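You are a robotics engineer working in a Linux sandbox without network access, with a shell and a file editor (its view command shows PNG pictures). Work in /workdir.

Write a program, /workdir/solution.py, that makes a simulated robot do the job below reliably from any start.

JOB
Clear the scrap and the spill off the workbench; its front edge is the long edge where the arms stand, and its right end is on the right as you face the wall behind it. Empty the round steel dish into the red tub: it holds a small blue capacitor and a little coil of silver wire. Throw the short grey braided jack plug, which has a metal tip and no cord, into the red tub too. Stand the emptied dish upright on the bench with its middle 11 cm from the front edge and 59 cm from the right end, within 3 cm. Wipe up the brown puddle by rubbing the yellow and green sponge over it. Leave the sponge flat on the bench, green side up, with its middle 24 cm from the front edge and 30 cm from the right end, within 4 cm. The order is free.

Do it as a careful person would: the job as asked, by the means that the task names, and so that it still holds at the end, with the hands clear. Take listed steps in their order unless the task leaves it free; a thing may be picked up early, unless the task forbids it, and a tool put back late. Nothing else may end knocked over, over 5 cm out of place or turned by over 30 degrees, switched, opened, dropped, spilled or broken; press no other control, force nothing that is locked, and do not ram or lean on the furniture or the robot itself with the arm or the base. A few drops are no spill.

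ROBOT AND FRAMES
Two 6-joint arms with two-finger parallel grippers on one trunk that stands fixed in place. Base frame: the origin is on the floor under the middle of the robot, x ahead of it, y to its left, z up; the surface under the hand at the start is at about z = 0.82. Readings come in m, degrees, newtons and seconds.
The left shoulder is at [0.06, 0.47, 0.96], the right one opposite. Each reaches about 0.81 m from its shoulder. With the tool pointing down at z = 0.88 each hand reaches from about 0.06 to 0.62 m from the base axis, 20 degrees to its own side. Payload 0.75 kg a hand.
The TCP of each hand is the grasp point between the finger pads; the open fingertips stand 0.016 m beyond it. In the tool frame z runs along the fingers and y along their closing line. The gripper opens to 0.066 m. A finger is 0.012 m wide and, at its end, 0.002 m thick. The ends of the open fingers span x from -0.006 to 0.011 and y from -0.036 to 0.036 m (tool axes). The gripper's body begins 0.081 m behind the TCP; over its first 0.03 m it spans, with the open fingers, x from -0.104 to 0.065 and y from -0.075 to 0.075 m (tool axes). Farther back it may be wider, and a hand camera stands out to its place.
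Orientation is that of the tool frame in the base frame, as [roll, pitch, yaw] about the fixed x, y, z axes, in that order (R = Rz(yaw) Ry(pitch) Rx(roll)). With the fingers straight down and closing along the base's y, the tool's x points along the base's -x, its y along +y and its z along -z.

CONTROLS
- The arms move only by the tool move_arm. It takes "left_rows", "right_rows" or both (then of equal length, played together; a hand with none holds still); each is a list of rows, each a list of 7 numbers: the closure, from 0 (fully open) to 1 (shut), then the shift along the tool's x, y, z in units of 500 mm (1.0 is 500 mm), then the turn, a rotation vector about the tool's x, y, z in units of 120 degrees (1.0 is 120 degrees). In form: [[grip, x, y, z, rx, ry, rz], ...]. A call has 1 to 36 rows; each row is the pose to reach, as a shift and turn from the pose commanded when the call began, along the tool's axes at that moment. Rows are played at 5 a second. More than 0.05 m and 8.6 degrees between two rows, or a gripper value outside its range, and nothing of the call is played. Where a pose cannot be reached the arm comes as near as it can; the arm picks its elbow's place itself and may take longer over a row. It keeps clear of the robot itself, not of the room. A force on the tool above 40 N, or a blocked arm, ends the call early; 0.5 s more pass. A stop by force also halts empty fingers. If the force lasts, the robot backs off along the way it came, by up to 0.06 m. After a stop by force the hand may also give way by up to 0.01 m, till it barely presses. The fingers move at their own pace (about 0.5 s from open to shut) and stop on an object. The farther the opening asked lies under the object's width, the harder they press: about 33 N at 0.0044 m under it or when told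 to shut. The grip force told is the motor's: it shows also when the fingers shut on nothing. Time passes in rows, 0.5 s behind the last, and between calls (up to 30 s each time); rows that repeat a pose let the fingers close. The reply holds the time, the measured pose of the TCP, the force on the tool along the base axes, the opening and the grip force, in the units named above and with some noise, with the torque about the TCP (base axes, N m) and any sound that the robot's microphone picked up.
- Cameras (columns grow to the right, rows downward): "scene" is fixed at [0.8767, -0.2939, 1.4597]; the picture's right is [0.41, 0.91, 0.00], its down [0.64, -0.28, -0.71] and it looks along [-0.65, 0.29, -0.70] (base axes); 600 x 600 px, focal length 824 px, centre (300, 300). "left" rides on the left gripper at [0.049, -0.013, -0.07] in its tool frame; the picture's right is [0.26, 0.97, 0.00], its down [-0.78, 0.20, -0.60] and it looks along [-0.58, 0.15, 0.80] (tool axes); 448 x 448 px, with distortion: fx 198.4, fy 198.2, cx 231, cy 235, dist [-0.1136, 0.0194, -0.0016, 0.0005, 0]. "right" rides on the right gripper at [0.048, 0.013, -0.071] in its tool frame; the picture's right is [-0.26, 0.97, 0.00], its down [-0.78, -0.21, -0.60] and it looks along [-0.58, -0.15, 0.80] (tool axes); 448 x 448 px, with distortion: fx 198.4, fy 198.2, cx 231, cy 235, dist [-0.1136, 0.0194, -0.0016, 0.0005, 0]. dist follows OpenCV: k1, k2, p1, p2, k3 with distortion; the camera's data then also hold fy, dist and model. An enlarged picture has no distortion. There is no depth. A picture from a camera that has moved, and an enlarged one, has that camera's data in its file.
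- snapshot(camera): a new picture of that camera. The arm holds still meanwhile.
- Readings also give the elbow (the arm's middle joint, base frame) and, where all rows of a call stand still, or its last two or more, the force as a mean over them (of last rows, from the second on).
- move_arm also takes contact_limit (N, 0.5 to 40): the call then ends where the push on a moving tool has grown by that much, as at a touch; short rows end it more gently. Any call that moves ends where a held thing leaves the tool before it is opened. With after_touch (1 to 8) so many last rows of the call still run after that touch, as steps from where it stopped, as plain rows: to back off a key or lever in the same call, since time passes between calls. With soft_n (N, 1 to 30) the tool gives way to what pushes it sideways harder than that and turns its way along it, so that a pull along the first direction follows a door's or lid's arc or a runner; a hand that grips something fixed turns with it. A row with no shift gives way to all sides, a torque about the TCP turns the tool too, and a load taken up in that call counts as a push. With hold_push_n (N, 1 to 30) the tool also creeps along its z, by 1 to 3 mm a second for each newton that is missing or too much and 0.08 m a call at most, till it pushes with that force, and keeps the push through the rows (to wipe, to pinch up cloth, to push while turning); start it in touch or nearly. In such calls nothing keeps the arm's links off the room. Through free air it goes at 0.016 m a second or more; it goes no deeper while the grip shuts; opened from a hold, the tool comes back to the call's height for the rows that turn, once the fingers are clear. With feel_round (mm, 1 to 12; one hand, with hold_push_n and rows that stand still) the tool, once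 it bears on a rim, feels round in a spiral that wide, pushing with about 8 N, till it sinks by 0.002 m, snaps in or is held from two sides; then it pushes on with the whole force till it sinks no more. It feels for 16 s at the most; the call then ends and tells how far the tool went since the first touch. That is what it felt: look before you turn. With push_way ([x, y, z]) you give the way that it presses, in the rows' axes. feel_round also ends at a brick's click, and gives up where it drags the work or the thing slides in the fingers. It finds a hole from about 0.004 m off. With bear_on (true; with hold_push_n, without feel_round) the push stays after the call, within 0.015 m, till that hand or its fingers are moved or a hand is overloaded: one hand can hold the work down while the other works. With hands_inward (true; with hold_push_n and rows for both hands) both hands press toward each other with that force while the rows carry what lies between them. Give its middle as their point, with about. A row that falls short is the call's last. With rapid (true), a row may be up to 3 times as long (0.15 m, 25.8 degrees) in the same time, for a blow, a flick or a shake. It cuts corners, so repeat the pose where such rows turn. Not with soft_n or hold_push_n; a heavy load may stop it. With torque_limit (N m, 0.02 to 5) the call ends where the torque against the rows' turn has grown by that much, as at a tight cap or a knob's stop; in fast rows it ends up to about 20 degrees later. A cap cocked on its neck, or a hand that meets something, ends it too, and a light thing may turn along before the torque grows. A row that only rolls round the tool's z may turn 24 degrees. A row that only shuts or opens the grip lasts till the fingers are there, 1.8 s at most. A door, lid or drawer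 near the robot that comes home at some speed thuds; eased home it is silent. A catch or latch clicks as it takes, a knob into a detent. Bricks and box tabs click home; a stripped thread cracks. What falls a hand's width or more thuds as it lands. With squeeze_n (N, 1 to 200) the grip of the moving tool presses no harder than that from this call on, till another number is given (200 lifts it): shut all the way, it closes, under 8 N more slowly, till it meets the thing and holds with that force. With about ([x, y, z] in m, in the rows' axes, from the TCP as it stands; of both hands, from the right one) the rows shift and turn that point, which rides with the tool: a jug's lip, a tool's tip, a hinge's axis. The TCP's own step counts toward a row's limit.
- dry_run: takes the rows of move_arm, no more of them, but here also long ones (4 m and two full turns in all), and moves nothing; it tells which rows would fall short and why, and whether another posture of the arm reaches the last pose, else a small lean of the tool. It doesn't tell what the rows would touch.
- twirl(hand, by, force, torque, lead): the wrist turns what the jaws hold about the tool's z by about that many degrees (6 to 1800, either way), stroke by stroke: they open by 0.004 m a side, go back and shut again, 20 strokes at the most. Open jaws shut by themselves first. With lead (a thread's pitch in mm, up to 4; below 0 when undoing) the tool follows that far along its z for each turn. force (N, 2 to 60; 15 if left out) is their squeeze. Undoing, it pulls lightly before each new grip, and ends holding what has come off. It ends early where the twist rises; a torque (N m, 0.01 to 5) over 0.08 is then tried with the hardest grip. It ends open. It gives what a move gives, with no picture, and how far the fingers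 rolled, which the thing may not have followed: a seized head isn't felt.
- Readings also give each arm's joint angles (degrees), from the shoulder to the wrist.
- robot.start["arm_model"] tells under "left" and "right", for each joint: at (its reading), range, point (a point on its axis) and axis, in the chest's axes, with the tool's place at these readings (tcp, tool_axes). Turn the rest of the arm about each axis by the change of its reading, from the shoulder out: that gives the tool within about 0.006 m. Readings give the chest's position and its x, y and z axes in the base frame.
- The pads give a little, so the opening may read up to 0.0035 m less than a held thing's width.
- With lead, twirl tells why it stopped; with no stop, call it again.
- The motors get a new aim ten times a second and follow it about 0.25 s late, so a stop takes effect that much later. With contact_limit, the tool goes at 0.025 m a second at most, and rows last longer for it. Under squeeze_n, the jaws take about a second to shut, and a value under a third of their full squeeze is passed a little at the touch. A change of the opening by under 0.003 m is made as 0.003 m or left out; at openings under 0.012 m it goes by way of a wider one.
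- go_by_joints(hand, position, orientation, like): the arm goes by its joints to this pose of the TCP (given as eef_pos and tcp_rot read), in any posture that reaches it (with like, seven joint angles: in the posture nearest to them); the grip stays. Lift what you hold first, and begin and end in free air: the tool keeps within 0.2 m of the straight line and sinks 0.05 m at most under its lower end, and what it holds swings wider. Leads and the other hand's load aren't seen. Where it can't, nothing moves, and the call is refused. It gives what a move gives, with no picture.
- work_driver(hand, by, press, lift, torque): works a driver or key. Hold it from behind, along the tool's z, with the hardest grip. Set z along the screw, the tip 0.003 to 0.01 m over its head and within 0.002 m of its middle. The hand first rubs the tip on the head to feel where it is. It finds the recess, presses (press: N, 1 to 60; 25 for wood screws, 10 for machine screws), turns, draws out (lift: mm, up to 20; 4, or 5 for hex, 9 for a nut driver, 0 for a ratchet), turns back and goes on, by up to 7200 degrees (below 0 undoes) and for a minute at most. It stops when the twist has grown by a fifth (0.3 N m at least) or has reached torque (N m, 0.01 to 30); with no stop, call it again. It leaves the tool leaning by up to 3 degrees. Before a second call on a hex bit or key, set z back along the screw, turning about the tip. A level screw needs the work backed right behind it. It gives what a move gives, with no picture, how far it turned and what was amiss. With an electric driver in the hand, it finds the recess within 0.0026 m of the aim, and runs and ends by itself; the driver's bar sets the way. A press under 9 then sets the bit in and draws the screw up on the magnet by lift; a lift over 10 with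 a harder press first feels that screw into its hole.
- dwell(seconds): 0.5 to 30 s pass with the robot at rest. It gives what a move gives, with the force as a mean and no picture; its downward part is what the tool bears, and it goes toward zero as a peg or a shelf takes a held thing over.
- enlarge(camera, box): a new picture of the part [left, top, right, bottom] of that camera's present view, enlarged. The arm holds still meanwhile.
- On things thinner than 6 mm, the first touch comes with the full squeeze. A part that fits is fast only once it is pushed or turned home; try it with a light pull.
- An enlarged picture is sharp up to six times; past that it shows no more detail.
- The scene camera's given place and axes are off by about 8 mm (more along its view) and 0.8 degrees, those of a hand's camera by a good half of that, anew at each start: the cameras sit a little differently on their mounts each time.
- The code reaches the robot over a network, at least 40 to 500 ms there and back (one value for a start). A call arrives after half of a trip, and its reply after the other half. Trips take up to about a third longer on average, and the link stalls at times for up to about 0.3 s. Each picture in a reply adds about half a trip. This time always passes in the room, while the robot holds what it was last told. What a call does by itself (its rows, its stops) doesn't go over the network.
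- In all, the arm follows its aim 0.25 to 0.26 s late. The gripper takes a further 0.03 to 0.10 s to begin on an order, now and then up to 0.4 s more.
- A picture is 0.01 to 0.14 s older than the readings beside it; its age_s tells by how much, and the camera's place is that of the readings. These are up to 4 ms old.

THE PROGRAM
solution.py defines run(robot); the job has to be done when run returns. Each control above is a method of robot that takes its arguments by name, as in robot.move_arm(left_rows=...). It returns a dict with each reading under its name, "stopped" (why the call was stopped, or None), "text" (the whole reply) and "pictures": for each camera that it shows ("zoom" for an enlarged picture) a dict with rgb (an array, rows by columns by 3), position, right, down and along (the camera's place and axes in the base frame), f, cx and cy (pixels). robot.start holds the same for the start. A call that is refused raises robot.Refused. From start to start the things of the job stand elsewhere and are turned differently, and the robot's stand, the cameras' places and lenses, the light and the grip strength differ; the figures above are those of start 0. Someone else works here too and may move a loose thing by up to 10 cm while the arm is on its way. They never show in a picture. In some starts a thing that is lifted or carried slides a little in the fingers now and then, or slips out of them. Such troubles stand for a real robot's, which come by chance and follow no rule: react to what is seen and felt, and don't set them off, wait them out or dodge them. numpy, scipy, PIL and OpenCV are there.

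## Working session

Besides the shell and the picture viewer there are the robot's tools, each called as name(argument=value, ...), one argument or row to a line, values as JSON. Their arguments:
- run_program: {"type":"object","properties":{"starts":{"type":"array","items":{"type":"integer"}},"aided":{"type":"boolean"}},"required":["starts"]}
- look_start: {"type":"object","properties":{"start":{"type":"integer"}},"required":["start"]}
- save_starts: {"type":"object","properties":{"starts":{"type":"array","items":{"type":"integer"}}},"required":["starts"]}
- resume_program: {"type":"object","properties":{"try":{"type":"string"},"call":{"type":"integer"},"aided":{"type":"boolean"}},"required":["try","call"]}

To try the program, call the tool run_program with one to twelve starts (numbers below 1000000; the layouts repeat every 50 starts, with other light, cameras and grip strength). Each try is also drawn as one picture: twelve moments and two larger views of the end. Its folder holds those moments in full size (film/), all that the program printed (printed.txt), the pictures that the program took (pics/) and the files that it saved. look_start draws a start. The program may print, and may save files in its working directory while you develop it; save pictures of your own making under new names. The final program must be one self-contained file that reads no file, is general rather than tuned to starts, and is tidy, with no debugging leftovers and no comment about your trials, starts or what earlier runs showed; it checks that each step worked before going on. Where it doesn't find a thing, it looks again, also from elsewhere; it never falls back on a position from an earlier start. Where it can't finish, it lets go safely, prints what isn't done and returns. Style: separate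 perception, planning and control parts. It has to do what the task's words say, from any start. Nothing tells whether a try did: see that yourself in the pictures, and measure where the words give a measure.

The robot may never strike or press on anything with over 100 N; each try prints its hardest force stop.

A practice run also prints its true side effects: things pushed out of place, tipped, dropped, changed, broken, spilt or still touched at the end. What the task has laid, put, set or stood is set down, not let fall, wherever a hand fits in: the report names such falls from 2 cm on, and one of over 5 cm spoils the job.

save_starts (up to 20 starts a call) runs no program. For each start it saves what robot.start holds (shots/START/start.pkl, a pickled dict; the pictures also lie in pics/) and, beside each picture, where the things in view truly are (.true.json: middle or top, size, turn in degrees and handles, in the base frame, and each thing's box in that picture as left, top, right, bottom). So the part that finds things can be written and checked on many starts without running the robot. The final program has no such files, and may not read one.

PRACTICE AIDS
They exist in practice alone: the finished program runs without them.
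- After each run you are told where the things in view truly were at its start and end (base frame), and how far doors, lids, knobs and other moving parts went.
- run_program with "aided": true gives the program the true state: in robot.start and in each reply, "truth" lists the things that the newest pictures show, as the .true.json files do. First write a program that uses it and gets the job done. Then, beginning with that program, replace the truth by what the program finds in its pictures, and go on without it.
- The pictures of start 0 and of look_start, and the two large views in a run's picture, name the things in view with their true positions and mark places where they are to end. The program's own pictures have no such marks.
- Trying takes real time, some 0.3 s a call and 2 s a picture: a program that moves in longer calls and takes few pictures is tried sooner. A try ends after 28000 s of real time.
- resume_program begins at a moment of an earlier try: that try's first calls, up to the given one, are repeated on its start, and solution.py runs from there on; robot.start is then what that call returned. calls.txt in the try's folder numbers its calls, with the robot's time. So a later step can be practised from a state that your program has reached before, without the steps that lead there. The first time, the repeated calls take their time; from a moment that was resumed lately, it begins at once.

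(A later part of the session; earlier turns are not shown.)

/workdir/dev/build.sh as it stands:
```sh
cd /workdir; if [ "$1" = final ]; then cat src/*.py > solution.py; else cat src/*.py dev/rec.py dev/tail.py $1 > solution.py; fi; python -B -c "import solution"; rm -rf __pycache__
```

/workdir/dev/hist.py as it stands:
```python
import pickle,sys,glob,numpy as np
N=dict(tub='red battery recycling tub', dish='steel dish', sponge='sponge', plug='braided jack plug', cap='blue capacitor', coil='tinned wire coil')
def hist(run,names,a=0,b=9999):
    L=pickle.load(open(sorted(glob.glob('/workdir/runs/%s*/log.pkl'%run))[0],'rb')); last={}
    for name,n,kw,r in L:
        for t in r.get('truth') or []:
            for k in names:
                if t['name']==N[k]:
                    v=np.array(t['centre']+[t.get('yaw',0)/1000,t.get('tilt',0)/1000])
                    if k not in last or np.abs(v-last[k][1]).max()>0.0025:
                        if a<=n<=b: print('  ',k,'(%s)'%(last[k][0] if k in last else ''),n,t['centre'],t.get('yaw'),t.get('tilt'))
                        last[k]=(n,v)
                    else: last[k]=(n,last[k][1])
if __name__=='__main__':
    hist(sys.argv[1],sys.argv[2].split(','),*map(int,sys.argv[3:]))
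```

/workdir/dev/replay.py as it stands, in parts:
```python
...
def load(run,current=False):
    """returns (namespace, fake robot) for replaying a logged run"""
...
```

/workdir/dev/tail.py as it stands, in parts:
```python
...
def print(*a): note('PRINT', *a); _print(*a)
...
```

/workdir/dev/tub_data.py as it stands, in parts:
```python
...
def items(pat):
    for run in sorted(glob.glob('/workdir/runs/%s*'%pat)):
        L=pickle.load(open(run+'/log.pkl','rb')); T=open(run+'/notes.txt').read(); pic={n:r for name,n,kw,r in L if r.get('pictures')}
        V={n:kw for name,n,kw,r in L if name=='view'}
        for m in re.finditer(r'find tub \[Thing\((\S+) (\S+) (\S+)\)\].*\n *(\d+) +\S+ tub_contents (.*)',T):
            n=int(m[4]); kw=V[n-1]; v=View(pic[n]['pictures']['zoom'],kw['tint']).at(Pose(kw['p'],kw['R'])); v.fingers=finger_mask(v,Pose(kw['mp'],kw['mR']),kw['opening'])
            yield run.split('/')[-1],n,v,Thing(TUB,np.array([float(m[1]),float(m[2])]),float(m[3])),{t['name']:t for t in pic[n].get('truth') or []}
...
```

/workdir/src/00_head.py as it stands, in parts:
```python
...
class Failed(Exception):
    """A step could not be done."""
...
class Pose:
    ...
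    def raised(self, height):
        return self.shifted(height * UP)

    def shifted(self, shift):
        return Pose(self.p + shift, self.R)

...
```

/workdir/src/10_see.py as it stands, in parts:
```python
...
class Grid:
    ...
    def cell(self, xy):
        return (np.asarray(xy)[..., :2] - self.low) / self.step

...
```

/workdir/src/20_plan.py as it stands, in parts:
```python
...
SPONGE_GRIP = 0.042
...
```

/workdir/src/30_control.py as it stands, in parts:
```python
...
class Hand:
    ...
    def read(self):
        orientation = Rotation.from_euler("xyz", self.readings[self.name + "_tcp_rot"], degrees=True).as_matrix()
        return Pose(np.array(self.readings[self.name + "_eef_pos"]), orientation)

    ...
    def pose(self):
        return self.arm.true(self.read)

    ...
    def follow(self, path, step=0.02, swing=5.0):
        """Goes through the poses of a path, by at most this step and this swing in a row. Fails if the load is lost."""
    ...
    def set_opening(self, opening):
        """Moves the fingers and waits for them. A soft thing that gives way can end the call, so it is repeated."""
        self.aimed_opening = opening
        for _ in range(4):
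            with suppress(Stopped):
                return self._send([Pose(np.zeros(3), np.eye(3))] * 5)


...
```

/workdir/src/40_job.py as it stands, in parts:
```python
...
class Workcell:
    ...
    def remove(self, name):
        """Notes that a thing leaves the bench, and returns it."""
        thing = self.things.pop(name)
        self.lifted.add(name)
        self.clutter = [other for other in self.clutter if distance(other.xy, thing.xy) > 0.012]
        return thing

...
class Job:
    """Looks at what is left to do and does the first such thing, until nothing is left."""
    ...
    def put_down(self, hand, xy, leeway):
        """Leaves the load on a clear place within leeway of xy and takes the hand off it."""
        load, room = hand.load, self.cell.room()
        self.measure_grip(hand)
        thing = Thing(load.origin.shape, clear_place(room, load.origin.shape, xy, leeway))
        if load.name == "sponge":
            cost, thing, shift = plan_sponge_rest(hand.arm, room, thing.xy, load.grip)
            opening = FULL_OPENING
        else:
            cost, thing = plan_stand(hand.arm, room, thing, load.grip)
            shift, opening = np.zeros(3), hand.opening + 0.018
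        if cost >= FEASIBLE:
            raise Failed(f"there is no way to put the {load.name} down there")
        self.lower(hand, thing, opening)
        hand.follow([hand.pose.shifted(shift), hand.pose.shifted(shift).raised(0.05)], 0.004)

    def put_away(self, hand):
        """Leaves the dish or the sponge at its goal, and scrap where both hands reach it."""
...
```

```bash
cd /workdir; cat dev/tail.py; cat dev/exp4.py; cat dev/judge.py
```

```text
NAMES = dict(tub='red battery recycling tub', dish='steel dish', sponge='sponge', plug='braided jack plug', capacitor='blue capacitor', coil='tinned wire coil')
def _wrap(name, show):
    f = globals()[name]
    def g(*a, **k):
        r = f(*a, **k); note(name, *show(r)); return r
    globals()[name] = g
_gr = lambda r: (r.hand, r.cost, r.stages[-1])
_wrap('plan_pinch', _gr); _wrap('plan_dish_grasp', _gr); _wrap('plan_straddle', _gr)
_wrap('plan_drop', lambda r: (r[0], r[1][1]))
_wrap('plan_wipe', lambda r: (r[0], r[1] and r[1][0], r[1] and len(r[1])))
_wrap('plan_sponge_rest', lambda r: r)
_wrap('plan_view', lambda r: r)
_wrap('route', lambda r: (r[0], max(p.p[2] for p in r[1])))
_wrap('find_edges', lambda r: (None,) if r is None else (r.corner, bearing(r.inward)))
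_wrap('find_stains', lambda r: (len(r[0]), float(r[1])))
_wrap('tub_contents', lambda r: (r,))
def _tr(n):
    t = REC.truth.get(NAMES[n]); return None if t is None else (t['centre'], t.get('yaw'), t.get('tilt'))
for _n, _f in list(FINDERS.items()):
    def _g(*a, _n=_n, _f=_f):
        r = _f(*a); note('find', _n, r or 'NONE', 'true', _tr(_n)); return r
    FINDERS[_n] = _g
_fh = find_sag
def find_sag(view, tool, grip, last):
    r = _fh(view, tool, grip, last)
    if r is last: note('held NONE', _tr('dish'))
    else: d = tool @ sagged(grip, r).inverse(); note('held', d @ np.array([0, 0, 0.0145]), np.degrees(np.arccos(d.R[2, 2])), 'true', _tr('dish'))
    return r
_so = Hand.set_opening
def so(self, *a, **k):
    _so(self, *a, **k); note('grip', self.name, a, self.opening, self.readings[self.name + '_gripper_force'])
Hand.set_opening = so
_at = Job.attempt
def attempt(self, step):
    step.__name__ != 'review' and note('#### STEP', step.__name__); return _at(self, step)
Job.attempt = attempt
_print = print
def print(*a): note('PRINT', *a); _print(*a)
run = recorded(run)
def body(robot):
    job=Job(robot); cam=job.cameras
    scene=job.survey()[0]
    job.things=dict(tub=find_tub(scene),dish=find_dish(scene),sponge=find_sponge(scene))
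    sp=job.things['sponge']; hand=job.hands['right']; home=np.array([sp.xy[0]*0+job.things['dish'].xy[0]-0.07,job.things['dish'].xy[1]-0.10])
    def tr(tag):
        robot.snapshot(camera='right'); t=robot.truth['sponge']; note(tag,t['centre'],t['top_z'],'tcp',hand.pose.p); return t['centre'][2]
    def F(path,*a):
        for k in range(3):
            try: return hand.follow(path,*a)
            except Stopped: path=path[-1:]
    held=False
    for variant in ('slow','slide','lock','wiggle','yawwiggle','slide2','rollout','pitchout'):
        if not held:
            for k in range(2):
                v=cam.look(hand) if k or variant!='slow' else scene; s=find_sponge(v,sp.xy,0.08); sp=s or sp
                if k==0: cost,name,st=plan_straddle({'right':hand.arm},job.room('sponge'),sp); job.travel(hand,sp.pose@st[0],job.room()); y0=sp.yaw
                else: sp=replace(sp,yaw=y0+(sp.yaw-y0+90)%180-90)
            F([sp.pose@st[1]],0.005); F([sp.pose@x for x in st[2:]],0.002,2.0); tr('straddled')
        else: F([rest],0.004)
        hand.set_opening(0.042)
        rest=Pose(at_height(home,0.026),tool_orientation(0.0)); F([hand.pose.raised(0.015),rest.raised(0.015)]); cam.look(hand); F([rest.raised(-0.002)],0.004); sp=Thing(SPONGE,home,0.0)
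        hand.set_opening(FULL_OPENING); note('=====',variant); tr('opened'); P=hand.pose
        if variant=='slow':
            for h in (0.006,0.012,0.018,0.024,0.032): F([P.raised(h)],0.001); tr('up %g'%h)
            robot.dwell(seconds=8)
        if variant=='slide':
            for x in (0.02,0.04,0.06): F([P.shifted(np.array([-x,0,-x/10]))],0.003); tr('x %g'%x)
            F([hand.pose.raised(0.04)],0.003)
        if variant=='slide2':
            for x in (0.02,0.04,0.06): F([P.shifted(np.array([-x,0,0]))],0.012); tr('x %g'%x)
            F([hand.pose.raised(0.04)],0.003)
        def rolled(side,roll,dy,dz):
            tip=np.array([0,side*0.033,0.015]); R=turn(X_AXIS,-side*roll)@P.R
            return Pose(P@tip+np.array([0,-side*dy,dz])-R@tip,R)
        if variant=='lock':
            F([P.raised(0.012)],0.002); tr('up'); F([rolled(1,0,0.005,0.005),rolled(1,20,0.010,0.003)],0.002,2.0); tr('rolled'); F([rolled(1,20,0.002,0.003),rolled(1,20,0.0,0.035)],0.003)
        if variant=='rollout':
            F([rolled(1,8,0.006,0.012),rolled(1,20,0.012,0.012)],0.002,2.0); tr('rolled'); F([rolled(1,20,0.004,0.012),rolled(1,20,0.0,0.035)],0.003)
        if variant=='wiggle':
            F([P.shifted(np.array([0,0.005*(-1)**k,0.002*k])) for k in range(16)],0.02)
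        if variant=='yawwiggle':
            F([Pose(P.p+UP*0.002*k,turn(UP,2.2*(-1)**k)@P.R) for k in range(16)],0.02)
        if variant=='pitchout':
            F([P.shifted(np.array([0.005*(-1)**k,0,0.002*k])) for k in range(16)],0.02)
        held=tr('END')>0.839; note('RESULT',variant,'STUCK' if held else 'free')
        if not held: F([Pose(at_height(home,0.09),P.R)])
run=recorded(body)
import pickle,sys,glob,numpy as np
from hist import N
for d in sorted(glob.glob('/workdir/runs/%s*'%sys.argv[1])):
    L=pickle.load(open(d+'/log.pkl','rb')); last={}; first={}; F=0
    for name,n,kw,r in L:
        for t in r.get('truth') or []: last[t['name']]=(n,t); first.setdefault(t['name'],t)
        for h in ('left','right'):
            if h+'_force' in r: F=max(F,r[h+'_force'][2])
    c=lambda k: np.array(last[N[k]][1]['centre'])
    d0=np.array(first[N['dish']]['centre'][:2])-(0.48,-0.13); d0=np.round(d0/0.05)*0.05
    print(d.split('/')[-1],'calls',n,'scrap',[ '%d/%d'%(1000*np.linalg.norm((c(k)-c('tub'))[:2]),1000*(c(k)[2]-0.82)) for k in ('plug','cap','coil')],
      'dish %.0f'%(1000*np.linalg.norm(c('dish')[:2]-d0-(0.35,0.05))),last[N['dish']][1].get('tilt'),'sponge %.0f'%(1000*np.linalg.norm(c('sponge')[:2]-d0-(0.48,-0.24))),
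      'tub moved %.0f'%(1000*np.linalg.norm(c('tub')[:2]-first[N['tub']]['centre'][:2])),'Fz',F)
```

```bash
cd /workdir/dev; sed -n '151,163p;183,192p' ../runs/037_start372/notes.txt | cut -c1-230; python -B - <<'EOF'
import glob,re
# per run: number of sponge releases and final offsets, for all aided logs
import pickle,numpy as np
tot=0;re_=0
for d in sorted(glob.glob('/workdir/runs/0[123]*')):
    try: t=open(d+'/notes.txt').read()
    except: continue
    n=t.count('STEP lay_sponge'); w=t.count('STEP wipe')
    if w: tot+=1; re_+=n>0
    if n: print(d[-13:],w,n)
print(tot,re_)
EOF
for d in ../runs/03[346]*; do echo $d $(wc -l < $d/calls.txt); done | awk '{printf "%s:%s ", substr($1,9), $2}'
```

```text
134 298.6 plan_sponge_rest -0.592 Thing(0.4320 -0.2460 0.0) [-0.074 -0.     0.   ]
134 298.6 route 0.1635 0.864
136 305.6     moved right Pose([ 0.432 -0.246  0.864] yaw 0.0 tilt 0.0) err [ 0.4 -0.4 -0.5] [ 0.2  0.  -0.1] F [-14, -8.9, 0.8] w 0.0413
137 305.6   look right 71 Pose([ 0.4348 -0.2467  0.8627] yaw -0.1 tilt 0.8) [-1.9 -0.2 -1.4] [ 3.  -1.3 -1.7]
138 308.4     moved right Pose([ 0.432 -0.246  0.845] yaw 0.0 tilt 0.0) err [-0.9  1.   0.8] [ 0.1  0.  -0.2] F [2.1, 1.7, 5.3] w 0.0413
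139 310.2 grip right [0.066] 0.066 0
141 317.8     moved right Pose([ 0.3568 -0.2447  0.8947] yaw -0.1 tilt 0.3) err [ 1.  -2.6  0. ] [ 0.1 -0.3 -0.1] F [-0.5, -1.2, -10.8] w 0.066
142 319.0     moved right Pose([ 0.3578 -0.2473  0.916 ] yaw -0.2 tilt 0.6) err [ 0.  -0.2  0.1] [-0.1  0.  -0. ] F [-2.5, 0.4, -11] w 0.066
142 319.0 route 0.3843 1.1
143 323.5     moved right Pose([ 0.2191 -0.311   1.1   ] yaw 45.0 tilt 0.0) err [-0.4  1.9 -0.2] [0.4 0.  0.2] F [1.4, 0.8, -10] w 0.066
144 323.5 find tub [Thing(0.4265 -0.0352 88.7)] true [[0.423, -0.03, 0.847], 179, 0]
144 323.5 find dish [Thing(0.3051 0.0396 0.0), Thing(0.3075 0.0074 0.0)] true [[0.301, 0.046, 0.834], -28, 0]
144 323.5 find sponge [Thing(0.3626 -0.2347 175.3)] true [[0.359, -0.228, 0.836], None, None]
158 349.2 plan_sponge_rest -0.592 Thing(0.4320 -0.2460 0.0) [-0.074 -0.     0.   ]
158 349.2 route 0.176 0.8675
159 352.6     moved right Pose([ 0.432 -0.246  0.864] yaw 0.0 tilt 0.0) err [ 0.1 -2.1  1.2] [-0.1 -0.1 -0.1] F [-16.5, -9.8, -0.4] w 0.0412
160 352.6   look right 64 Pose([ 0.4331 -0.2497  0.8648] yaw 0.1 tilt 0.6) [-2.2 -0.3 -1.4] [ 3.  -1.3 -1.7]
161 355.6     moved right Pose([ 0.432 -0.246  0.845] yaw 0.0 tilt 0.0) err [0.2 2.1 0.5] [ 0.1 -0.5  0.2] F [3.8, 2.4, 7.7] w 0.0413
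162 356.5     moved right Pose([ 0.432 -0.246  0.845] yaw 0.0 tilt 0.0) err [-1.6 -0.7 -0.8] [ 0.1  0.8 -0.3] F [-7.9, -3.8, 3.2] w 0.0413
163 358.3 grip right [0.066] 0.066 0
165 365.9     moved right Pose([ 0.3556 -0.2477  0.8925] yaw -0.3 tilt 1.2) err [ 1.4 -1.1  0.5] [ 0.1 -0.1 -0.4] F [-1.8, -0.5, -9.9] w 0.066
166 367.1     moved right Pose([ 0.357  -0.2488  0.916 ] yaw -0.7 tilt 1.1) err [-0.6 -0.6 -0.9] [0. 0. 0.] F [-1.2, -1.1, -10.4] w 0.066
166 367.1 route 0.384 1.1
/037_start372 1 1
/037_start549 1 1
103 2
033_start30:173 033_start31:160 033_start32:139 033_start33:135 033_start34:135 033_start35:162 033_start36:137 033_start37:154 033_start38:138 033_start39:142 034_start40:254 034_start41:133 034_start42:136 034_start43:154 034_start44:130 034_start45:131 034_start46:160 034_start47:141 034_start48:134 034_start49:129 036_start42:167 036_start505:145 036_start515:133 036_start522:135 036_start528:137 036_start532:137 036_start536:134 036_start540:134 036_start542:131 036_start547:622 
```

```bash
cd /workdir; head -30 runs/033_start31/calls.txt | cut -c1-200; for s in 033_start31 033_start35 033_start37 034_start43 034_start46 036_start42; do echo $s; ls runs/$s/pics | grep scene.png | tr '\n' ' '; echo; cat runs/$s/printed.txt | head -5; done
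```

```text
1 1.0 s move_arm
2 2.5 s move_arm
3 2.6 s snapshot
4 5.1 s move_arm
5 5.3 s snapshot
6 7.0 s move_arm
7 7.2 s snapshot
8 8.9 s move_arm
9 11.0 s move_arm
10 11.2 s snapshot
11 13.9 s move_arm
12 14.1 s snapshot
13 16.3 s move_arm
14 16.8 s snapshot
15 46.2 s snapshot
16 49.3 s snapshot
17 49.8 s enlarge
18 50.2 s snapshot
19 50.8 s snapshot
20 51.5 s enlarge
21 57.8 s move_arm
22 59.1 s move_arm
23 59.3 s snapshot
24 63.5 s move_arm
25 64.5 s move_arm
26 64.7 s snapshot
27 68.2 s move_arm
28 70.1 s move_arm
29 70.3 s snapshot
30 72.9 s move_arm
033_start31
000_scene.png 017_scene.png 018_scene.png 019_scene.png 021_scene.png 022_scene.png 060_scene.png 062_scene.png 063_scene.png 065_scene.png 094_scene.png 110_scene.png 142_scene.png 144_scene.png 188_scene.png 
Done.
033_start35
000_scene.png 017_scene.png 018_scene.png 019_scene.png 032_scene.png 033_scene.png 072_scene.png 084_scene.png 085_scene.png 105_scene.png 140_scene.png 151_scene.png 184_scene.png 
Done.
033_start37
000_scene.png 017_scene.png 018_scene.png 019_scene.png 021_scene.png 022_scene.png 058_scene.png 060_scene.png 061_scene.png 063_scene.png 090_scene.png 110_scene.png 143_scene.png 145_scene.png 183_scene.png 
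Done.
034_start43
000_scene.png 017_scene.png 018_scene.png 019_scene.png 021_scene.png 022_scene.png 062_scene.png 064_scene.png 065_scene.png 067_scene.png 094_scene.png 111_scene.png 144_scene.png 146_scene.png 185_scene.png 
Done.
034_start46
000_scene.png 016_scene.png 017_scene.png 018_scene.png 020_scene.png 021_scene.png 056_scene.png 058_scene.png 059_scene.png 061_scene.png 095_scene.png 113_scene.png 147_scene.png 149_scene.png 188_scene.png 
Done.
036_start42
000_scene.png 016_scene.png 017_scene.png 018_scene.png 020_scene.png 021_scene.png 059_scene.png 061_scene.png 062_scene.png 081_scene.png 122_scene.png 124_scene.png 162_scene.png 164_scene.png 194_scene.png 
Done.
```

```bash
cd /workdir; python - <<'EOF'
p='src/40_job.py'; s=open(p).read()
s=s.replace('''        hand.follow([hand.pose.shifted(shift), hand.pose.shifted(shift).raised(0.05)], 0.004)

''','''        hand.follow([hand.pose.shifted(shift), hand.pose.shifted(shift).raised(0.045)], 0.004)
        if load.name == "sponge":  # it fills the open jaws, so the fingers feel whether it has come along
            hand.set_opening(SPONGE_GRIP)
            if hand.holds:
                hand.load = replace(load, origin=self.cell.remove("sponge"))
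                raise Failed("the sponge clings to the fingers")

''')
open(p,'w').write(s)
EOF
cat > dev/exp_cling.py <<'EOF'
_rv = Job.review
def review(self):
    _rv(self); self.needed = {k: v for k, v in self.needed.items() if k.__name__ in ('wipe', 'lay_sponge')}
Job.review = review
_psr = plan_sponge_rest
CNT = []
def plan_sponge_rest(*a):
    c, t, s = _psr(*a); CNT.append(1)
    return c, t, s * (len(CNT) > 1)
EOF
sh dev/build.sh dev/exp_cling.py; grep -n "0.045" src/40_job.py
```

```text
246:        hand.follow([hand.pose.shifted(shift), hand.pose.shifted(shift).raised(0.045)], 0.004)
```

run_program(
  starts=[372,549,601,604,613,626,635,642],
  aided=true,
)

```text
start 372: the program ran to its end; ended at 151 s after 57 calls; force stops 0; side effects: none; picture: runs/038_start372/film.png
truly, at the start (base frame, m): blue capacitor middle [0.447, -0.124, 0.83], turned -90.0 degrees; red battery recycling tub middle [0.423, -0.03, 0.847], turned 179.0 degrees; tinned wire coil middle [0.415, -0.13, 0.827], turned -90.0 degrees; braided jack plug middle [0.409, 0.182, 0.824], turned 11.0 degrees; steel dish middle [0.43, -0.13, 0.834], turned -90.0 degrees; workbench front strip top [0.315, 0.35, 0.82], turned -90.0 degrees; sponge middle [0.353, -0.241, 0.836]; microfibre cloth middle [0.318, -0.382, 0.823], its own corners [[0.225, -0.284, 0.823], [0.219, -0.47, 0.823], [0.405, -0.477, 0.823], [0.411, -0.291, 0.823]], 100% lying open; green filter board middle [0.55, -0.08, 0.826], turned -82.0 degrees; flux pen middle [0.592, -0.183, 0.826], turned 0.0 degrees; flux pen's cap middle [0.592, -0.231, 0.826], turned 0.0 degrees; bench cleaner bottle middle [0.5, -0.47, 0.932], turned -90.0 degrees; flux brush middle [0.531, -0.37, 0.828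], turned -10.0 degrees; battery pack middle [0.555, 0.243, 0.829], turned -89.0 degrees; small hex driver middle [0.643, 0.078, 0.826], turned -154.0 degrees; soldering iron middle [0.686, -0.25, 0.9], turned 0.0 degrees
truly, at the end (base frame, m): blue capacitor middle [0.447, -0.124, 0.83], turned -90.0 degrees; red battery recycling tub middle [0.423, -0.03, 0.847], turned 179.0 degrees; tinned wire coil middle [0.415, -0.13, 0.827], turned -90.0 degrees; braided jack plug middle [0.409, 0.182, 0.824], turned 11.0 degrees; steel dish middle [0.43, -0.13, 0.834], turned -90.0 degrees; workbench front strip top [0.315, 0.35, 0.82], turned -90.0 degrees; sponge middle [0.434, -0.24, 0.836]; microfibre cloth middle [0.318, -0.382, 0.823], its own corners [[0.225, -0.284, 0.823], [0.219, -0.47, 0.823], [0.405, -0.477, 0.823], [0.411, -0.291, 0.823]], 100% lying open; open radio middle [0.56, 0.406, 0.845], turned -90.0 degrees; bench cleaner bottle middle [0.5, -0.47, 0.932], turned -90.0 degrees; battery pack middle [0.555, 0.243, 0.829], turned -89.0 degrees; back cover middle [0.56, 0.234, 0.824], turned -89.0 degrees; silicone work mat middle [0.618, 0.342, 0.822], turned -87.0 degrees
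truly, parts that move: bench cleaner bottle trigger turns from 0 (shut) to 20 (open) degrees: -0 at the start, -0 to -0 on the way, -0 at the end
Done.

start 549: the program ran to its end; ended at 138 s after 50 calls; force stops 0; side effects: none; picture: runs/038_start549/film.png
truly, at the start (base frame, m): blue capacitor middle [0.497, -0.124, 0.83], turned -90.0 degrees; red battery recycling tub middle [0.488, 0.0, 0.847], turned -119.0 degrees; tinned wire coil middle [0.465, -0.13, 0.827], turned -90.0 degrees; braided jack plug middle [0.402, 0.229, 0.824], turned -11.0 degrees; steel dish middle [0.48, -0.13, 0.834], turned -90.0 degrees; workbench front strip top [0.365, 0.35, 0.82], turned -90.0 degrees; sponge middle [0.288, -0.214, 0.836]; microfibre cloth middle [0.368, -0.382, 0.823], its own corners [[0.275, -0.284, 0.823], [0.269, -0.47, 0.823], [0.455, -0.477, 0.823], [0.461, -0.291, 0.823]], 100% lying open; green filter board middle [0.6, -0.08, 0.826], turned -82.0 degrees; battery pack middle [0.605, 0.243, 0.829], turned -89.0 degrees; back cover middle [0.61, 0.234, 0.824], turned -89.0 degrees
truly, at the end (base frame, m): blue capacitor middle [0.497, -0.124, 0.83], turned -90.0 degrees; red battery recycling tub middle [0.488, 0.0, 0.847], turned -119.0 degrees; tinned wire coil middle [0.465, -0.13, 0.827], turned -90.0 degrees; braided jack plug middle [0.402, 0.229, 0.824], turned -11.0 degrees; steel dish middle [0.48, -0.13, 0.834], turned -90.0 degrees; workbench front strip top [0.365, 0.35, 0.82], turned -90.0 degrees; sponge middle [0.483, -0.241, 0.836]; microfibre cloth middle [0.368, -0.382, 0.823], its own corners [[0.275, -0.284, 0.823], [0.269, -0.47, 0.823], [0.455, -0.477, 0.823], [0.461, -0.291, 0.823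]], 100% lying open; bench cleaner bottle trigger middle [0.55, -0.439, 1.0], turned to -0.0 degrees (shut 0.0, open 20.0); bench cleaner bottle middle [0.55, -0.47, 0.932], turned -90.0 degrees; open radio middle [0.61, 0.406, 0.845], turned -90.0 degrees; flux brush middle [0.581, -0.37, 0.828], turned -10.0 degrees
truly, parts that move: bench cleaner bottle trigger turns from 0 (shut) to 20 (open) degrees: -0 at the start, -0 to -0 on the way, -0 at the end
Done.

start 601: the program ran to its end; ended at 147 s after 53 calls; force stops 0; side effects: none; picture: runs/038_start601/film.png
truly, at the start (base frame, m): blue capacitor middle [0.497, -0.074, 0.83], turned -90.0 degrees; red battery recycling tub middle [0.475, 0.138, 0.847], turned -165.0 degrees; tinned wire coil middle [0.465, -0.08, 0.827], turned -90.0 degrees; braided jack plug middle [0.418, 0.22, 0.824], turned 21.0 degrees; steel dish middle [0.48, -0.08, 0.834], turned -90.0 degrees; workbench front strip top [0.365, 0.4, 0.82], turned -90.0 degrees; sponge middle [0.316, -0.168, 0.836]; microfibre cloth middle [0.368, -0.332, 0.823], its own corners [[0.275, -0.234, 0.823], [0.269, -0.42, 0.823], [0.455, -0.427, 0.823], [0.461, -0.241, 0.823]], 100% lying open; green filter board middle [0.6, -0.03, 0.826], turned -82.0 degrees; bench cleaner bottle middle [0.55, -0.42, 0.932], turned -90.0 degrees; flux pen middle [0.642, -0.133, 0.826], turned 0.0 degrees; flux pen's cap middle [0.642, -0.181, 0.826], turned 0.0 degrees; flux brush middle [0.581, -0.32, 0.828], turned -10.0 degrees; soldering iron middle [0.736, -0.2, 0.9], turned 0.0 degrees
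truly, at the end (base frame, m): blue capacitor middle [0.497, -0.074, 0.83], turned -90.0 degrees; red battery recycling tub middle [0.475, 0.138, 0.847], turned -165.0 degrees; tinned wire coil middle [0.465, -0.08, 0.827], turned -90.0 degrees; braided jack plug middle [0.418, 0.22, 0.824], turned 21.0 degrees; steel dish middle [0.48, -0.08, 0.834], turned -90.0 degrees; workbench front strip top [0.365, 0.4, 0.82], turned -90.0 degrees; sponge middle [0.48, -0.185, 0.836]; bench cleaner bottle trigger middle [0.55, -0.389, 1.0], turned to -0.0 degrees (shut 0.0, open 20.0); microfibre cloth middle [0.368, -0.332, 0.823], its own corners [[0.275, -0.234, 0.823], [0.269, -0.42, 0.823], [0.455, -0.427, 0.823], [0.461, -0.241, 0.823]], 100% lying open; bench cleaner bottle middle [0.55, -0.42, 0.932], turned -90.0 degrees; open radio middle [0.61, 0.456, 0.845], turned -90.0 degrees; flux brush middle [0.581, -0.32, 0.828], turned -10.0 degrees; battery pack middle [0.605, 0.293, 0.829], turned -89.0 degrees
truly, parts that move: bench cleaner bottle trigger turns from 0 (shut) to 20 (open) degrees: -0 at the start, -0 to -0 on the way, -0 at the end
Done.

start 604: the program ran to its end; ended at 139 s after 52 calls; force stops 0; side effects: none; picture: runs/038_start604/film.png
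truly, at the start (base frame, m): blue capacitor middle [0.547, -0.074, 0.83], turned -90.0 degrees; red battery recycling tub middle [0.518, 0.202, 0.847], turned 96.0 degrees; tinned wire coil middle [0.515, -0.08, 0.827], turned -90.0 degrees; braided jack plug middle [0.4, 0.204, 0.824], turned 108.0 degrees; steel dish middle [0.53, -0.08, 0.834], turned -90.0 degrees; workbench front strip top [0.415, 0.4, 0.82], turned -90.0 degrees; sponge middle [0.443, -0.181, 0.836]; microfibre cloth middle [0.418, -0.332, 0.823], its own corners [[0.325, -0.235, 0.823], [0.319, -0.42, 0.823], [0.505, -0.427, 0.823], [0.511, -0.241, 0.823]], 100% lying open; bench cleaner bottle trigger middle [0.6, -0.389, 1.0], turned to -0.0 degrees (shut 0.0, open 20.0); bench cleaner bottle middle [0.6, -0.42, 0.932], turned -90.0 degrees
truly, at the end (base frame, m): blue capacitor middle [0.547, -0.074, 0.83], turned -90.0 degrees; red battery recycling tub middle [0.518, 0.202, 0.847], turned 96.0 degrees; tinned wire coil middle [0.515, -0.08, 0.827], turned -90.0 degrees; braided jack plug middle [0.4, 0.204, 0.824], turned 108.0 degrees; steel dish middle [0.53, -0.08, 0.834], turned -90.0 degrees; workbench front strip top [0.415, 0.4, 0.82], turned -90.0 degrees; sponge middle [0.529, -0.191, 0.836]; microfibre cloth middle [0.418, -0.332, 0.823], its own corners [[0.325, -0.235, 0.823], [0.319, -0.42, 0.823], [0.505, -0.427, 0.823], [0.511, -0.241, 0.823]], 100% lying open; bench cleaner bottle trigger middle [0.6, -0.389, 1.0], turned to -0.0 degrees (shut 0.0, open 20.0); bench cleaner bottle middle [0.6, -0.42, 0.932], turned -90.0 degrees
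truly, parts that move: bench cleaner bottle trigger turns from 0 (shut) to 20 (open) degrees: -0 at the start, -0 to -0 on the way, -0 at the end
Done.

start 613: the program ran to its end; ended at 144 s after 54 calls; force stops 0; side effects: none; picture: runs/038_start613/film.png
truly, at the start (base frame, m): blue capacitor middle [0.497, -0.024, 0.83], turned -90.0 degrees; red battery recycling tub middle [0.478, 0.078, 0.847], turned -6.0 degrees; tinned wire coil middle [0.465, -0.03, 0.827], turned -90.0 degrees; braided jack plug middle [0.344, 0.285, 0.824], turned 114.0 degrees; steel dish middle [0.48, -0.03, 0.834], turned -90.0 degrees; workbench front strip top [0.365, 0.45, 0.82], turned -90.0 degrees; sponge middle [0.302, -0.122, 0.836]; microfibre cloth middle [0.368, -0.282, 0.823], its own corners [[0.275, -0.185, 0.823], [0.269, -0.37, 0.823], [0.455, -0.377, 0.823], [0.461, -0.191, 0.823]], 100% lying open; bench cleaner bottle trigger middle [0.55, -0.339, 1.0], turned to -0.0 degrees (shut 0.0, open 20.0); green filter board middle [0.6, 0.02, 0.826], turned -82.0 degrees; battery pack middle [0.606, 0.342, 0.829], turned -89.0 degrees; small hex driver middle [0.693, 0.178, 0.826], turned -154.0 degrees; back cover middle [0.61, 0.334, 0.824], turned -89.0 degrees; precision screwdriver middle [0.685, 0.234, 0.825], turned -131.0 degrees; bench cleaner bottle middle [0.55, -0.37, 0.932], turned -90.0 degrees; flux pen middle [0.642, -0.084, 0.826], turned 0.0 degrees
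truly, at the end (base frame, m): blue capacitor middle [0.497, -0.024, 0.83], turned -90.0 degrees; red battery recycling tub middle [0.478, 0.078, 0.847], turned -6.0 degrees; tinned wire coil middle [0.465, -0.03, 0.827], turned -90.0 degrees; braided jack plug middle [0.344, 0.285, 0.824], turned 114.0 degrees; steel dish middle [0.48, -0.03, 0.834], turned -90.0 degrees; workbench front strip top [0.365, 0.45, 0.82], turned -90.0 degrees; sponge middle [0.479, -0.143, 0.836]; bench cleaner bottle trigger middle [0.55, -0.339, 1.0], turned to -0.0 degrees (shut 0.0, open 20.0); microfibre cloth middle [0.368, -0.282, 0.823], its own corners [[0.275, -0.185, 0.823], [0.269, -0.37, 0.823], [0.455, -0.377, 0.823], [0.461, -0.191, 0.823]], 100% lying open; bench cleaner bottle middle [0.55, -0.37, 0.932], turned -90.0 degrees; open radio middle [0.61, 0.506, 0.845], turned -90.0 degrees; battery pack middle [0.606, 0.342, 0.829], turned -89.0 degrees; back cover middle [0.61, 0.334, 0.824], turned -89.0 degrees
truly, parts that move: bench cleaner bottle trigger turns from 0 (shut) to 20 (open) degrees: -0 at the start, -0 to -0 on the way, -0 at the end
Done.

start 626: the program ran to its end; ended at 142 s after 51 calls; force stops 0; side effects: none; picture: runs/038_start626/film.png
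truly, at the start (base frame, m): blue capacitor middle [0.497, -0.074, 0.83], turned -90.0 degrees; red battery recycling tub middle [0.478, 0.068, 0.847], turned 67.0 degrees; tinned wire coil middle [0.465, -0.08, 0.827], turned -90.0 degrees; braided jack plug middle [0.404, 0.303, 0.824], turned 7.0 degrees; steel dish middle [0.48, -0.08, 0.834], turned -90.0 degrees; workbench front strip top [0.365, 0.4, 0.82], turned -90.0 degrees; sponge middle [0.3, -0.171, 0.836]; microfibre cloth middle [0.368, -0.332, 0.823], its own corners [[0.275, -0.235, 0.823], [0.269, -0.42, 0.823], [0.455, -0.427, 0.823], [0.461, -0.241, 0.823]], 100% lying open; green filter board middle [0.6, -0.03, 0.826], turned -82.0 degrees; bench cleaner bottle middle [0.55, -0.42, 0.932], turned -90.0 degrees; flux pen middle [0.642, -0.134, 0.826], turned 0.0 degrees; flux pen's cap middle [0.642, -0.181, 0.826], turned 0.0 degrees; flux brush middle [0.581, -0.32, 0.828], turned -10.0 degrees; soldering iron middle [0.736, -0.2, 0.9], turned 0.0 degrees
truly, at the end (base frame, m): blue capacitor middle [0.497, -0.074, 0.83], turned -90.0 degrees; red battery recycling tub middle [0.478, 0.068, 0.847], turned 67.0 degrees; tinned wire coil middle [0.465, -0.08, 0.827], turned -90.0 degrees; braided jack plug middle [0.404, 0.303, 0.824], turned 7.0 degrees; steel dish middle [0.48, -0.08, 0.834], turned -90.0 degrees; workbench front strip top [0.365, 0.4, 0.82], turned -90.0 degrees; sponge middle [0.48, -0.19, 0.836]; bench cleaner bottle trigger middle [0.55, -0.389, 1.0], turned to -0.0 degrees (shut 0.0, open 20.0); microfibre cloth middle [0.368, -0.332, 0.823], its own corners [[0.275, -0.235, 0.823], [0.269, -0.42, 0.823], [0.455, -0.427, 0.823], [0.461, -0.241, 0.823]], 100%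 lying open; bench cleaner bottle middle [0.55, -0.42, 0.932], turned -90.0 degrees; open radio middle [0.61, 0.456, 0.845], turned -90.0 degrees; flux brush middle [0.581, -0.32, 0.828], turned -10.0 degrees; battery pack middle [0.606, 0.292, 0.829], turned -89.0 degrees
truly, parts that move: bench cleaner bottle trigger turns from 0 (shut) to 20 (open) degrees: -0 at the start, -0 to -0 on the way, -0 at the end
Done.

start 635: the program ran to its end; ended at 135 s after 52 calls; force stops 0; side effects: none; picture: runs/038_start635/film.png
truly, at the start (base frame, m): blue capacitor middle [0.497, -0.124, 0.83], turned -90.0 degrees; red battery recycling tub middle [0.473, 0.004, 0.847], turned 1.0 degrees; tinned wire coil middle [0.465, -0.13, 0.827], turned -90.0 degrees; braided jack plug middle [0.362, 0.18, 0.824], turned -33.0 degrees; steel dish middle [0.48, -0.13, 0.834], turned -90.0 degrees; workbench front strip top [0.365, 0.35, 0.82], turned -90.0 degrees; sponge middle [0.361, -0.222, 0.836]; microfibre cloth middle [0.368, -0.382, 0.823], its own corners [[0.275, -0.285, 0.823], [0.269, -0.47, 0.823], [0.455, -0.477, 0.823], [0.461, -0.291, 0.823]], 100% lying open; green filter board middle [0.6, -0.08, 0.826], turned -82.0 degrees; battery pack middle [0.606, 0.242, 0.829], turned -89.0 degrees; back cover middle [0.61, 0.234, 0.824], turned -89.0 degrees
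truly, at the end (base frame, m): blue capacitor middle [0.497, -0.124, 0.83], turned -90.0 degrees; red battery recycling tub middle [0.473, 0.004, 0.847], turned 1.0 degrees; tinned wire coil middle [0.465, -0.13, 0.827], turned -90.0 degrees; braided jack plug middle [0.362, 0.18, 0.824], turned -33.0 degrees; steel dish middle [0.48, -0.13, 0.834], turned -90.0 degrees; workbench front strip top [0.365, 0.35, 0.82], turned -90.0 degrees; sponge middle [0.482, -0.254, 0.836]; bench cleaner bottle trigger middle [0.55, -0.439, 1.0], turned to -0.0 degrees (shut 0.0, open 20.0); microfibre cloth middle [0.368, -0.382, 0.823], its own corners [[0.275, -0.285, 0.823], [0.269, -0.47, 0.823], [0.455, -0.477, 0.823], [0.461, -0.291, 0.823]], 100% lying open; bench cleaner bottle middle [0.55, -0.47, 0.932], turned -90.0 degrees; open radio middle [0.61, 0.406, 0.845], turned -90.0 degrees; flux brush middle [0.581, -0.37, 0.828], turned -10.0 degrees
truly, parts that move: bench cleaner bottle trigger turns from 0 (shut) to 20 (open) degrees: -0 at the start, -0 to -0 on the way, -0 at the end
Done.

start 642: the program ran to its end; ended at 157 s after 53 calls; force stops 0; side effects: none; picture: runs/038_start642/film.png
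truly, at the start (base frame, m): blue capacitor middle [0.447, -0.124, 0.83], turned -90.0 degrees; red battery recycling tub middle [0.435, 0.033, 0.847], turned 164.0 degrees; tinned wire coil middle [0.415, -0.13, 0.827], turned -90.0 degrees; braided jack plug middle [0.314, 0.201, 0.824], turned -112.0 degrees; steel dish middle [0.43, -0.13, 0.834], turned -90.0 degrees; workbench front strip top [0.315, 0.35, 0.82], turned -90.0 degrees; sponge middle [0.248, -0.217, 0.836]; bench cleaner bottle trigger middle [0.5, -0.439, 1.0], turned to -0.0 degrees (shut 0.0, open 20.0); microfibre cloth middle [0.318, -0.382, 0.823], its own corners [[0.225, -0.284, 0.823], [0.219, -0.47, 0.823], [0.405, -0.477, 0.823], [0.411, -0.291, 0.823]], 100% lying open; green filter board middle [0.55, -0.08, 0.826], turned -82.0 degrees; battery pack middle [0.555, 0.243, 0.829], turned -89.0 degrees; back cover middle [0.56, 0.234, 0.824], turned -89.0 degrees; flux pen middle [0.592, -0.183, 0.826], turned 0.0 degrees; flux pen's cap middle [0.592, -0.231, 0.826], turned 0.0 degrees; bench cleaner bottle middle [0.5, -0.47, 0.932], turned -90.0 degrees; small hex driver middle [0.643, 0.078, 0.826], turned -154.0 degrees
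truly, at the end (base frame, m): blue capacitor middle [0.447, -0.124, 0.83], turned -90.0 degrees; red battery recycling tub middle [0.435, 0.033, 0.847], turned 164.0 degrees; tinned wire coil middle [0.415, -0.13, 0.827], turned -90.0 degrees; braided jack plug middle [0.314, 0.201, 0.824], turned -112.0 degrees; steel dish middle [0.43, -0.13, 0.834], turned -90.0 degrees; workbench front strip top [0.315, 0.35, 0.82], turned -90.0 degrees; sponge middle [0.436, -0.242, 0.836]; bench cleaner bottle trigger middle [0.5, -0.439, 1.0], turned to -0.0 degrees (shut 0.0, open 20.0); microfibre cloth middle [0.318, -0.382, 0.823], its own corners [[0.225, -0.284, 0.823], [0.219, -0.47, 0.823], [0.405, -0.477, 0.823], [0.411, -0.291, 0.823]], 100% lying open; bench cleaner bottle middle [0.5, -0.47, 0.932], turned -90.0 degrees; open radio middle [0.56, 0.406, 0.845], turned -90.0 degrees; flux brush middle [0.531, -0.37, 0.828], turned -10.0 degrees; battery pack middle [0.555, 0.243, 0.829], turned -89.0 degrees; back cover middle [0.56, 0.234, 0.824], turned -89.0 degrees; silicone work mat middle [0.618, 0.342, 0.822], turned -87.0 degrees
truly, parts that move: bench cleaner bottle trigger turns from 0 (shut) to 20 (open) degrees: -0 at the start, -0 to -0 on the way, -0 at the end
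Done.
```

```bash
cd /workdir; cat > dev/exp_cling.py <<'EOF'
_rv = Job.review
def review(self):
    _rv(self); self.needed = {k: v for k, v in self.needed.items() if k.__name__ in ('wipe', 'lay_sponge')}
Job.review = review
_lw = Job.lower
CNT = []
def lower(self, hand, thing, opening):
    CNT.append(1); _lw(self, hand, thing, opening if len(CNT) > 1 else 0.063)
Job.lower = lower
EOF
sh dev/build.sh dev/exp_cling.py
```

```text
(no output)
```

run_program(
  starts=[601,613,635],
  aided=true,
)

```text
start 601: the program ran to its end; ended at 181 s after 65 calls; force stops 0; side effects: none; picture: runs/039_start601/film.png
truly, at the start (base frame, m): blue capacitor middle [0.497, -0.074, 0.83], turned -90.0 degrees; red battery recycling tub middle [0.475, 0.138, 0.847], turned -165.0 degrees; tinned wire coil middle [0.465, -0.08, 0.827], turned -90.0 degrees; braided jack plug middle [0.418, 0.22, 0.824], turned 21.0 degrees; steel dish middle [0.48, -0.08, 0.834], turned -90.0 degrees; workbench front strip top [0.365, 0.4, 0.82], turned -90.0 degrees; sponge middle [0.316, -0.168, 0.836]; microfibre cloth middle [0.368, -0.332, 0.823], its own corners [[0.275, -0.234, 0.823], [0.269, -0.42, 0.823], [0.455, -0.427, 0.823], [0.461, -0.241, 0.823]], 100% lying open; green filter board middle [0.6, -0.03, 0.826], turned -82.0 degrees; bench cleaner bottle middle [0.55, -0.42, 0.932], turned -90.0 degrees; flux pen middle [0.642, -0.133, 0.826], turned 0.0 degrees; flux pen's cap middle [0.642, -0.181, 0.826], turned 0.0 degrees; flux brush middle [0.581, -0.32, 0.828], turned -10.0 degrees; soldering iron middle [0.736, -0.2, 0.9], turned 0.0 degrees
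truly, at the end (base frame, m): blue capacitor middle [0.497, -0.074, 0.83], turned -90.0 degrees; red battery recycling tub middle [0.475, 0.138, 0.847], turned -165.0 degrees; tinned wire coil middle [0.465, -0.08, 0.827], turned -90.0 degrees; braided jack plug middle [0.418, 0.22, 0.824], turned 21.0 degrees; steel dish middle [0.48, -0.08, 0.834], turned -90.0 degrees; workbench front strip top [0.365, 0.4, 0.82], turned -90.0 degrees; sponge middle [0.484, -0.189, 0.836]; bench cleaner bottle trigger middle [0.55, -0.389, 1.0], turned to -0.0 degrees (shut 0.0, open 20.0); microfibre cloth middle [0.368, -0.332, 0.823], its own corners [[0.275, -0.234, 0.823], [0.269, -0.42, 0.823], [0.455, -0.427, 0.823], [0.461, -0.241, 0.823]], 100% lying open; bench cleaner bottle middle [0.55, -0.42, 0.932], turned -90.0 degrees; open radio middle [0.61, 0.456, 0.845], turned -90.0 degrees; flux brush middle [0.581, -0.32, 0.828], turned -10.0 degrees; battery pack middle [0.605, 0.293, 0.829], turned -89.0 degrees
truly, parts that move: bench cleaner bottle trigger turns from 0 (shut) to 20 (open) degrees: -0 at the start, -0 to -0 on the way, -0 at the end
wipe: the sponge clings to the fingers
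Done.

start 613: the program ran to its end; ended at 176 s after 66 calls; force stops 0; side effects: none; picture: runs/039_start613/film.png
truly, at the start (base frame, m): blue capacitor middle [0.497, -0.024, 0.83], turned -90.0 degrees; red battery recycling tub middle [0.478, 0.078, 0.847], turned -6.0 degrees; tinned wire coil middle [0.465, -0.03, 0.827], turned -90.0 degrees; braided jack plug middle [0.344, 0.285, 0.824], turned 114.0 degrees; steel dish middle [0.48, -0.03, 0.834], turned -90.0 degrees; workbench front strip top [0.365, 0.45, 0.82], turned -90.0 degrees; sponge middle [0.302, -0.122, 0.836]; microfibre cloth middle [0.368, -0.282, 0.823], its own corners [[0.275, -0.185, 0.823], [0.269, -0.37, 0.823], [0.455, -0.377, 0.823], [0.461, -0.191, 0.823]], 100% lying open; bench cleaner bottle trigger middle [0.55, -0.339, 1.0], turned to -0.0 degrees (shut 0.0, open 20.0); green filter board middle [0.6, 0.02, 0.826], turned -82.0 degrees; battery pack middle [0.606, 0.342, 0.829], turned -89.0 degrees; small hex driver middle [0.693, 0.178, 0.826], turned -154.0 degrees; back cover middle [0.61, 0.334, 0.824], turned -89.0 degrees; precision screwdriver middle [0.685, 0.234, 0.825], turned -131.0 degrees; bench cleaner bottle middle [0.55, -0.37, 0.932], turned -90.0 degrees; flux pen middle [0.642, -0.084, 0.826], turned 0.0 degrees
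truly, at the end (base frame, m): blue capacitor middle [0.497, -0.024, 0.83], turned -90.0 degrees; red battery recycling tub middle [0.478, 0.078, 0.847], turned -6.0 degrees; tinned wire coil middle [0.465, -0.03, 0.827], turned -90.0 degrees; braided jack plug middle [0.344, 0.285, 0.824], turned 114.0 degrees; steel dish middle [0.48, -0.03, 0.834], turned -90.0 degrees; workbench front strip top [0.365, 0.45, 0.82], turned -90.0 degrees; sponge middle [0.481, -0.141, 0.836]; bench cleaner bottle trigger middle [0.55, -0.339, 1.0], turned to -0.0 degrees (shut 0.0, open 20.0); microfibre cloth middle [0.368, -0.282, 0.823], its own corners [[0.275, -0.185, 0.823], [0.269, -0.37, 0.823], [0.455, -0.377, 0.823], [0.461, -0.191, 0.823]], 100% lying open; bench cleaner bottle middle [0.55, -0.37, 0.932], turned -90.0 degrees; open radio middle [0.61, 0.506, 0.845], turned -90.0 degrees; battery pack middle [0.606, 0.342, 0.829], turned -89.0 degrees; back cover middle [0.61, 0.334, 0.824], turned -89.0 degrees; flux brush middle [0.581, -0.27, 0.828], turned -10.0 degrees
truly, parts that move: bench cleaner bottle trigger turns from 0 (shut) to 20 (open) degrees: -0 at the start, -0 to -0 on the way, -0 at the end
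wipe: the sponge clings to the fingers
Done.

start 635: the program ran to its end; ended at 173 s after 67 calls; force stops 0; side effects: none; picture: runs/039_start635/film.png
truly, at the start (base frame, m): blue capacitor middle [0.497, -0.124, 0.83], turned -90.0 degrees; red battery recycling tub middle [0.473, 0.004, 0.847], turned 1.0 degrees; tinned wire coil middle [0.465, -0.13, 0.827], turned -90.0 degrees; braided jack plug middle [0.362, 0.18, 0.824], turned -33.0 degrees; steel dish middle [0.48, -0.13, 0.834], turned -90.0 degrees; workbench front strip top [0.365, 0.35, 0.82], turned -90.0 degrees; sponge middle [0.361, -0.222, 0.836]; microfibre cloth middle [0.368, -0.382, 0.823], its own corners [[0.275, -0.285, 0.823], [0.269, -0.47, 0.823], [0.455, -0.477, 0.823], [0.461, -0.291, 0.823]], 100% lying open; green filter board middle [0.6, -0.08, 0.826], turned -82.0 degrees; battery pack middle [0.606, 0.242, 0.829], turned -89.0 degrees; back cover middle [0.61, 0.234, 0.824], turned -89.0 degrees
truly, at the end (base frame, m): blue capacitor middle [0.497, -0.124, 0.83], turned -90.0 degrees; red battery recycling tub middle [0.473, 0.004, 0.847], turned 1.0 degrees; tinned wire coil middle [0.465, -0.13, 0.827], turned -90.0 degrees; braided jack plug middle [0.362, 0.18, 0.824], turned -33.0 degrees; steel dish middle [0.48, -0.13, 0.834], turned -90.0 degrees; workbench front strip top [0.365, 0.35, 0.82], turned -90.0 degrees; sponge middle [0.486, -0.237, 0.836]; bench cleaner bottle trigger middle [0.55, -0.439, 1.0], turned to -0.0 degrees (shut 0.0, open 20.0); microfibre cloth middle [0.368, -0.382, 0.823], its own corners [[0.275, -0.285, 0.823], [0.269, -0.47, 0.823], [0.455, -0.477, 0.823], [0.461, -0.291, 0.823]], 100%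 lying open; bench cleaner bottle middle [0.55, -0.47, 0.932], turned -90.0 degrees; open radio middle [0.61, 0.406, 0.845], turned -90.0 degrees; flux brush middle [0.581, -0.37, 0.828], turned -10.0 degrees
truly, parts that move: bench cleaner bottle trigger turns from 0 (shut) to 20 (open) degrees: -0 at the start, -0 to -0 on the way, -0 at the end
wipe: the sponge clings to the fingers
Done.
```

```bash
cd /workdir; sh dev/build.sh final; cp solution.py dev/final_v3.py; awk 'length>120' solution.py | wc -l; grep -n -i "truth\|pickle\|open(\|note(" solution.py; python -m pyflakes solution.py 2>/dev/null; wc -l solution.py
```

```text
0
1923 solution.py
```

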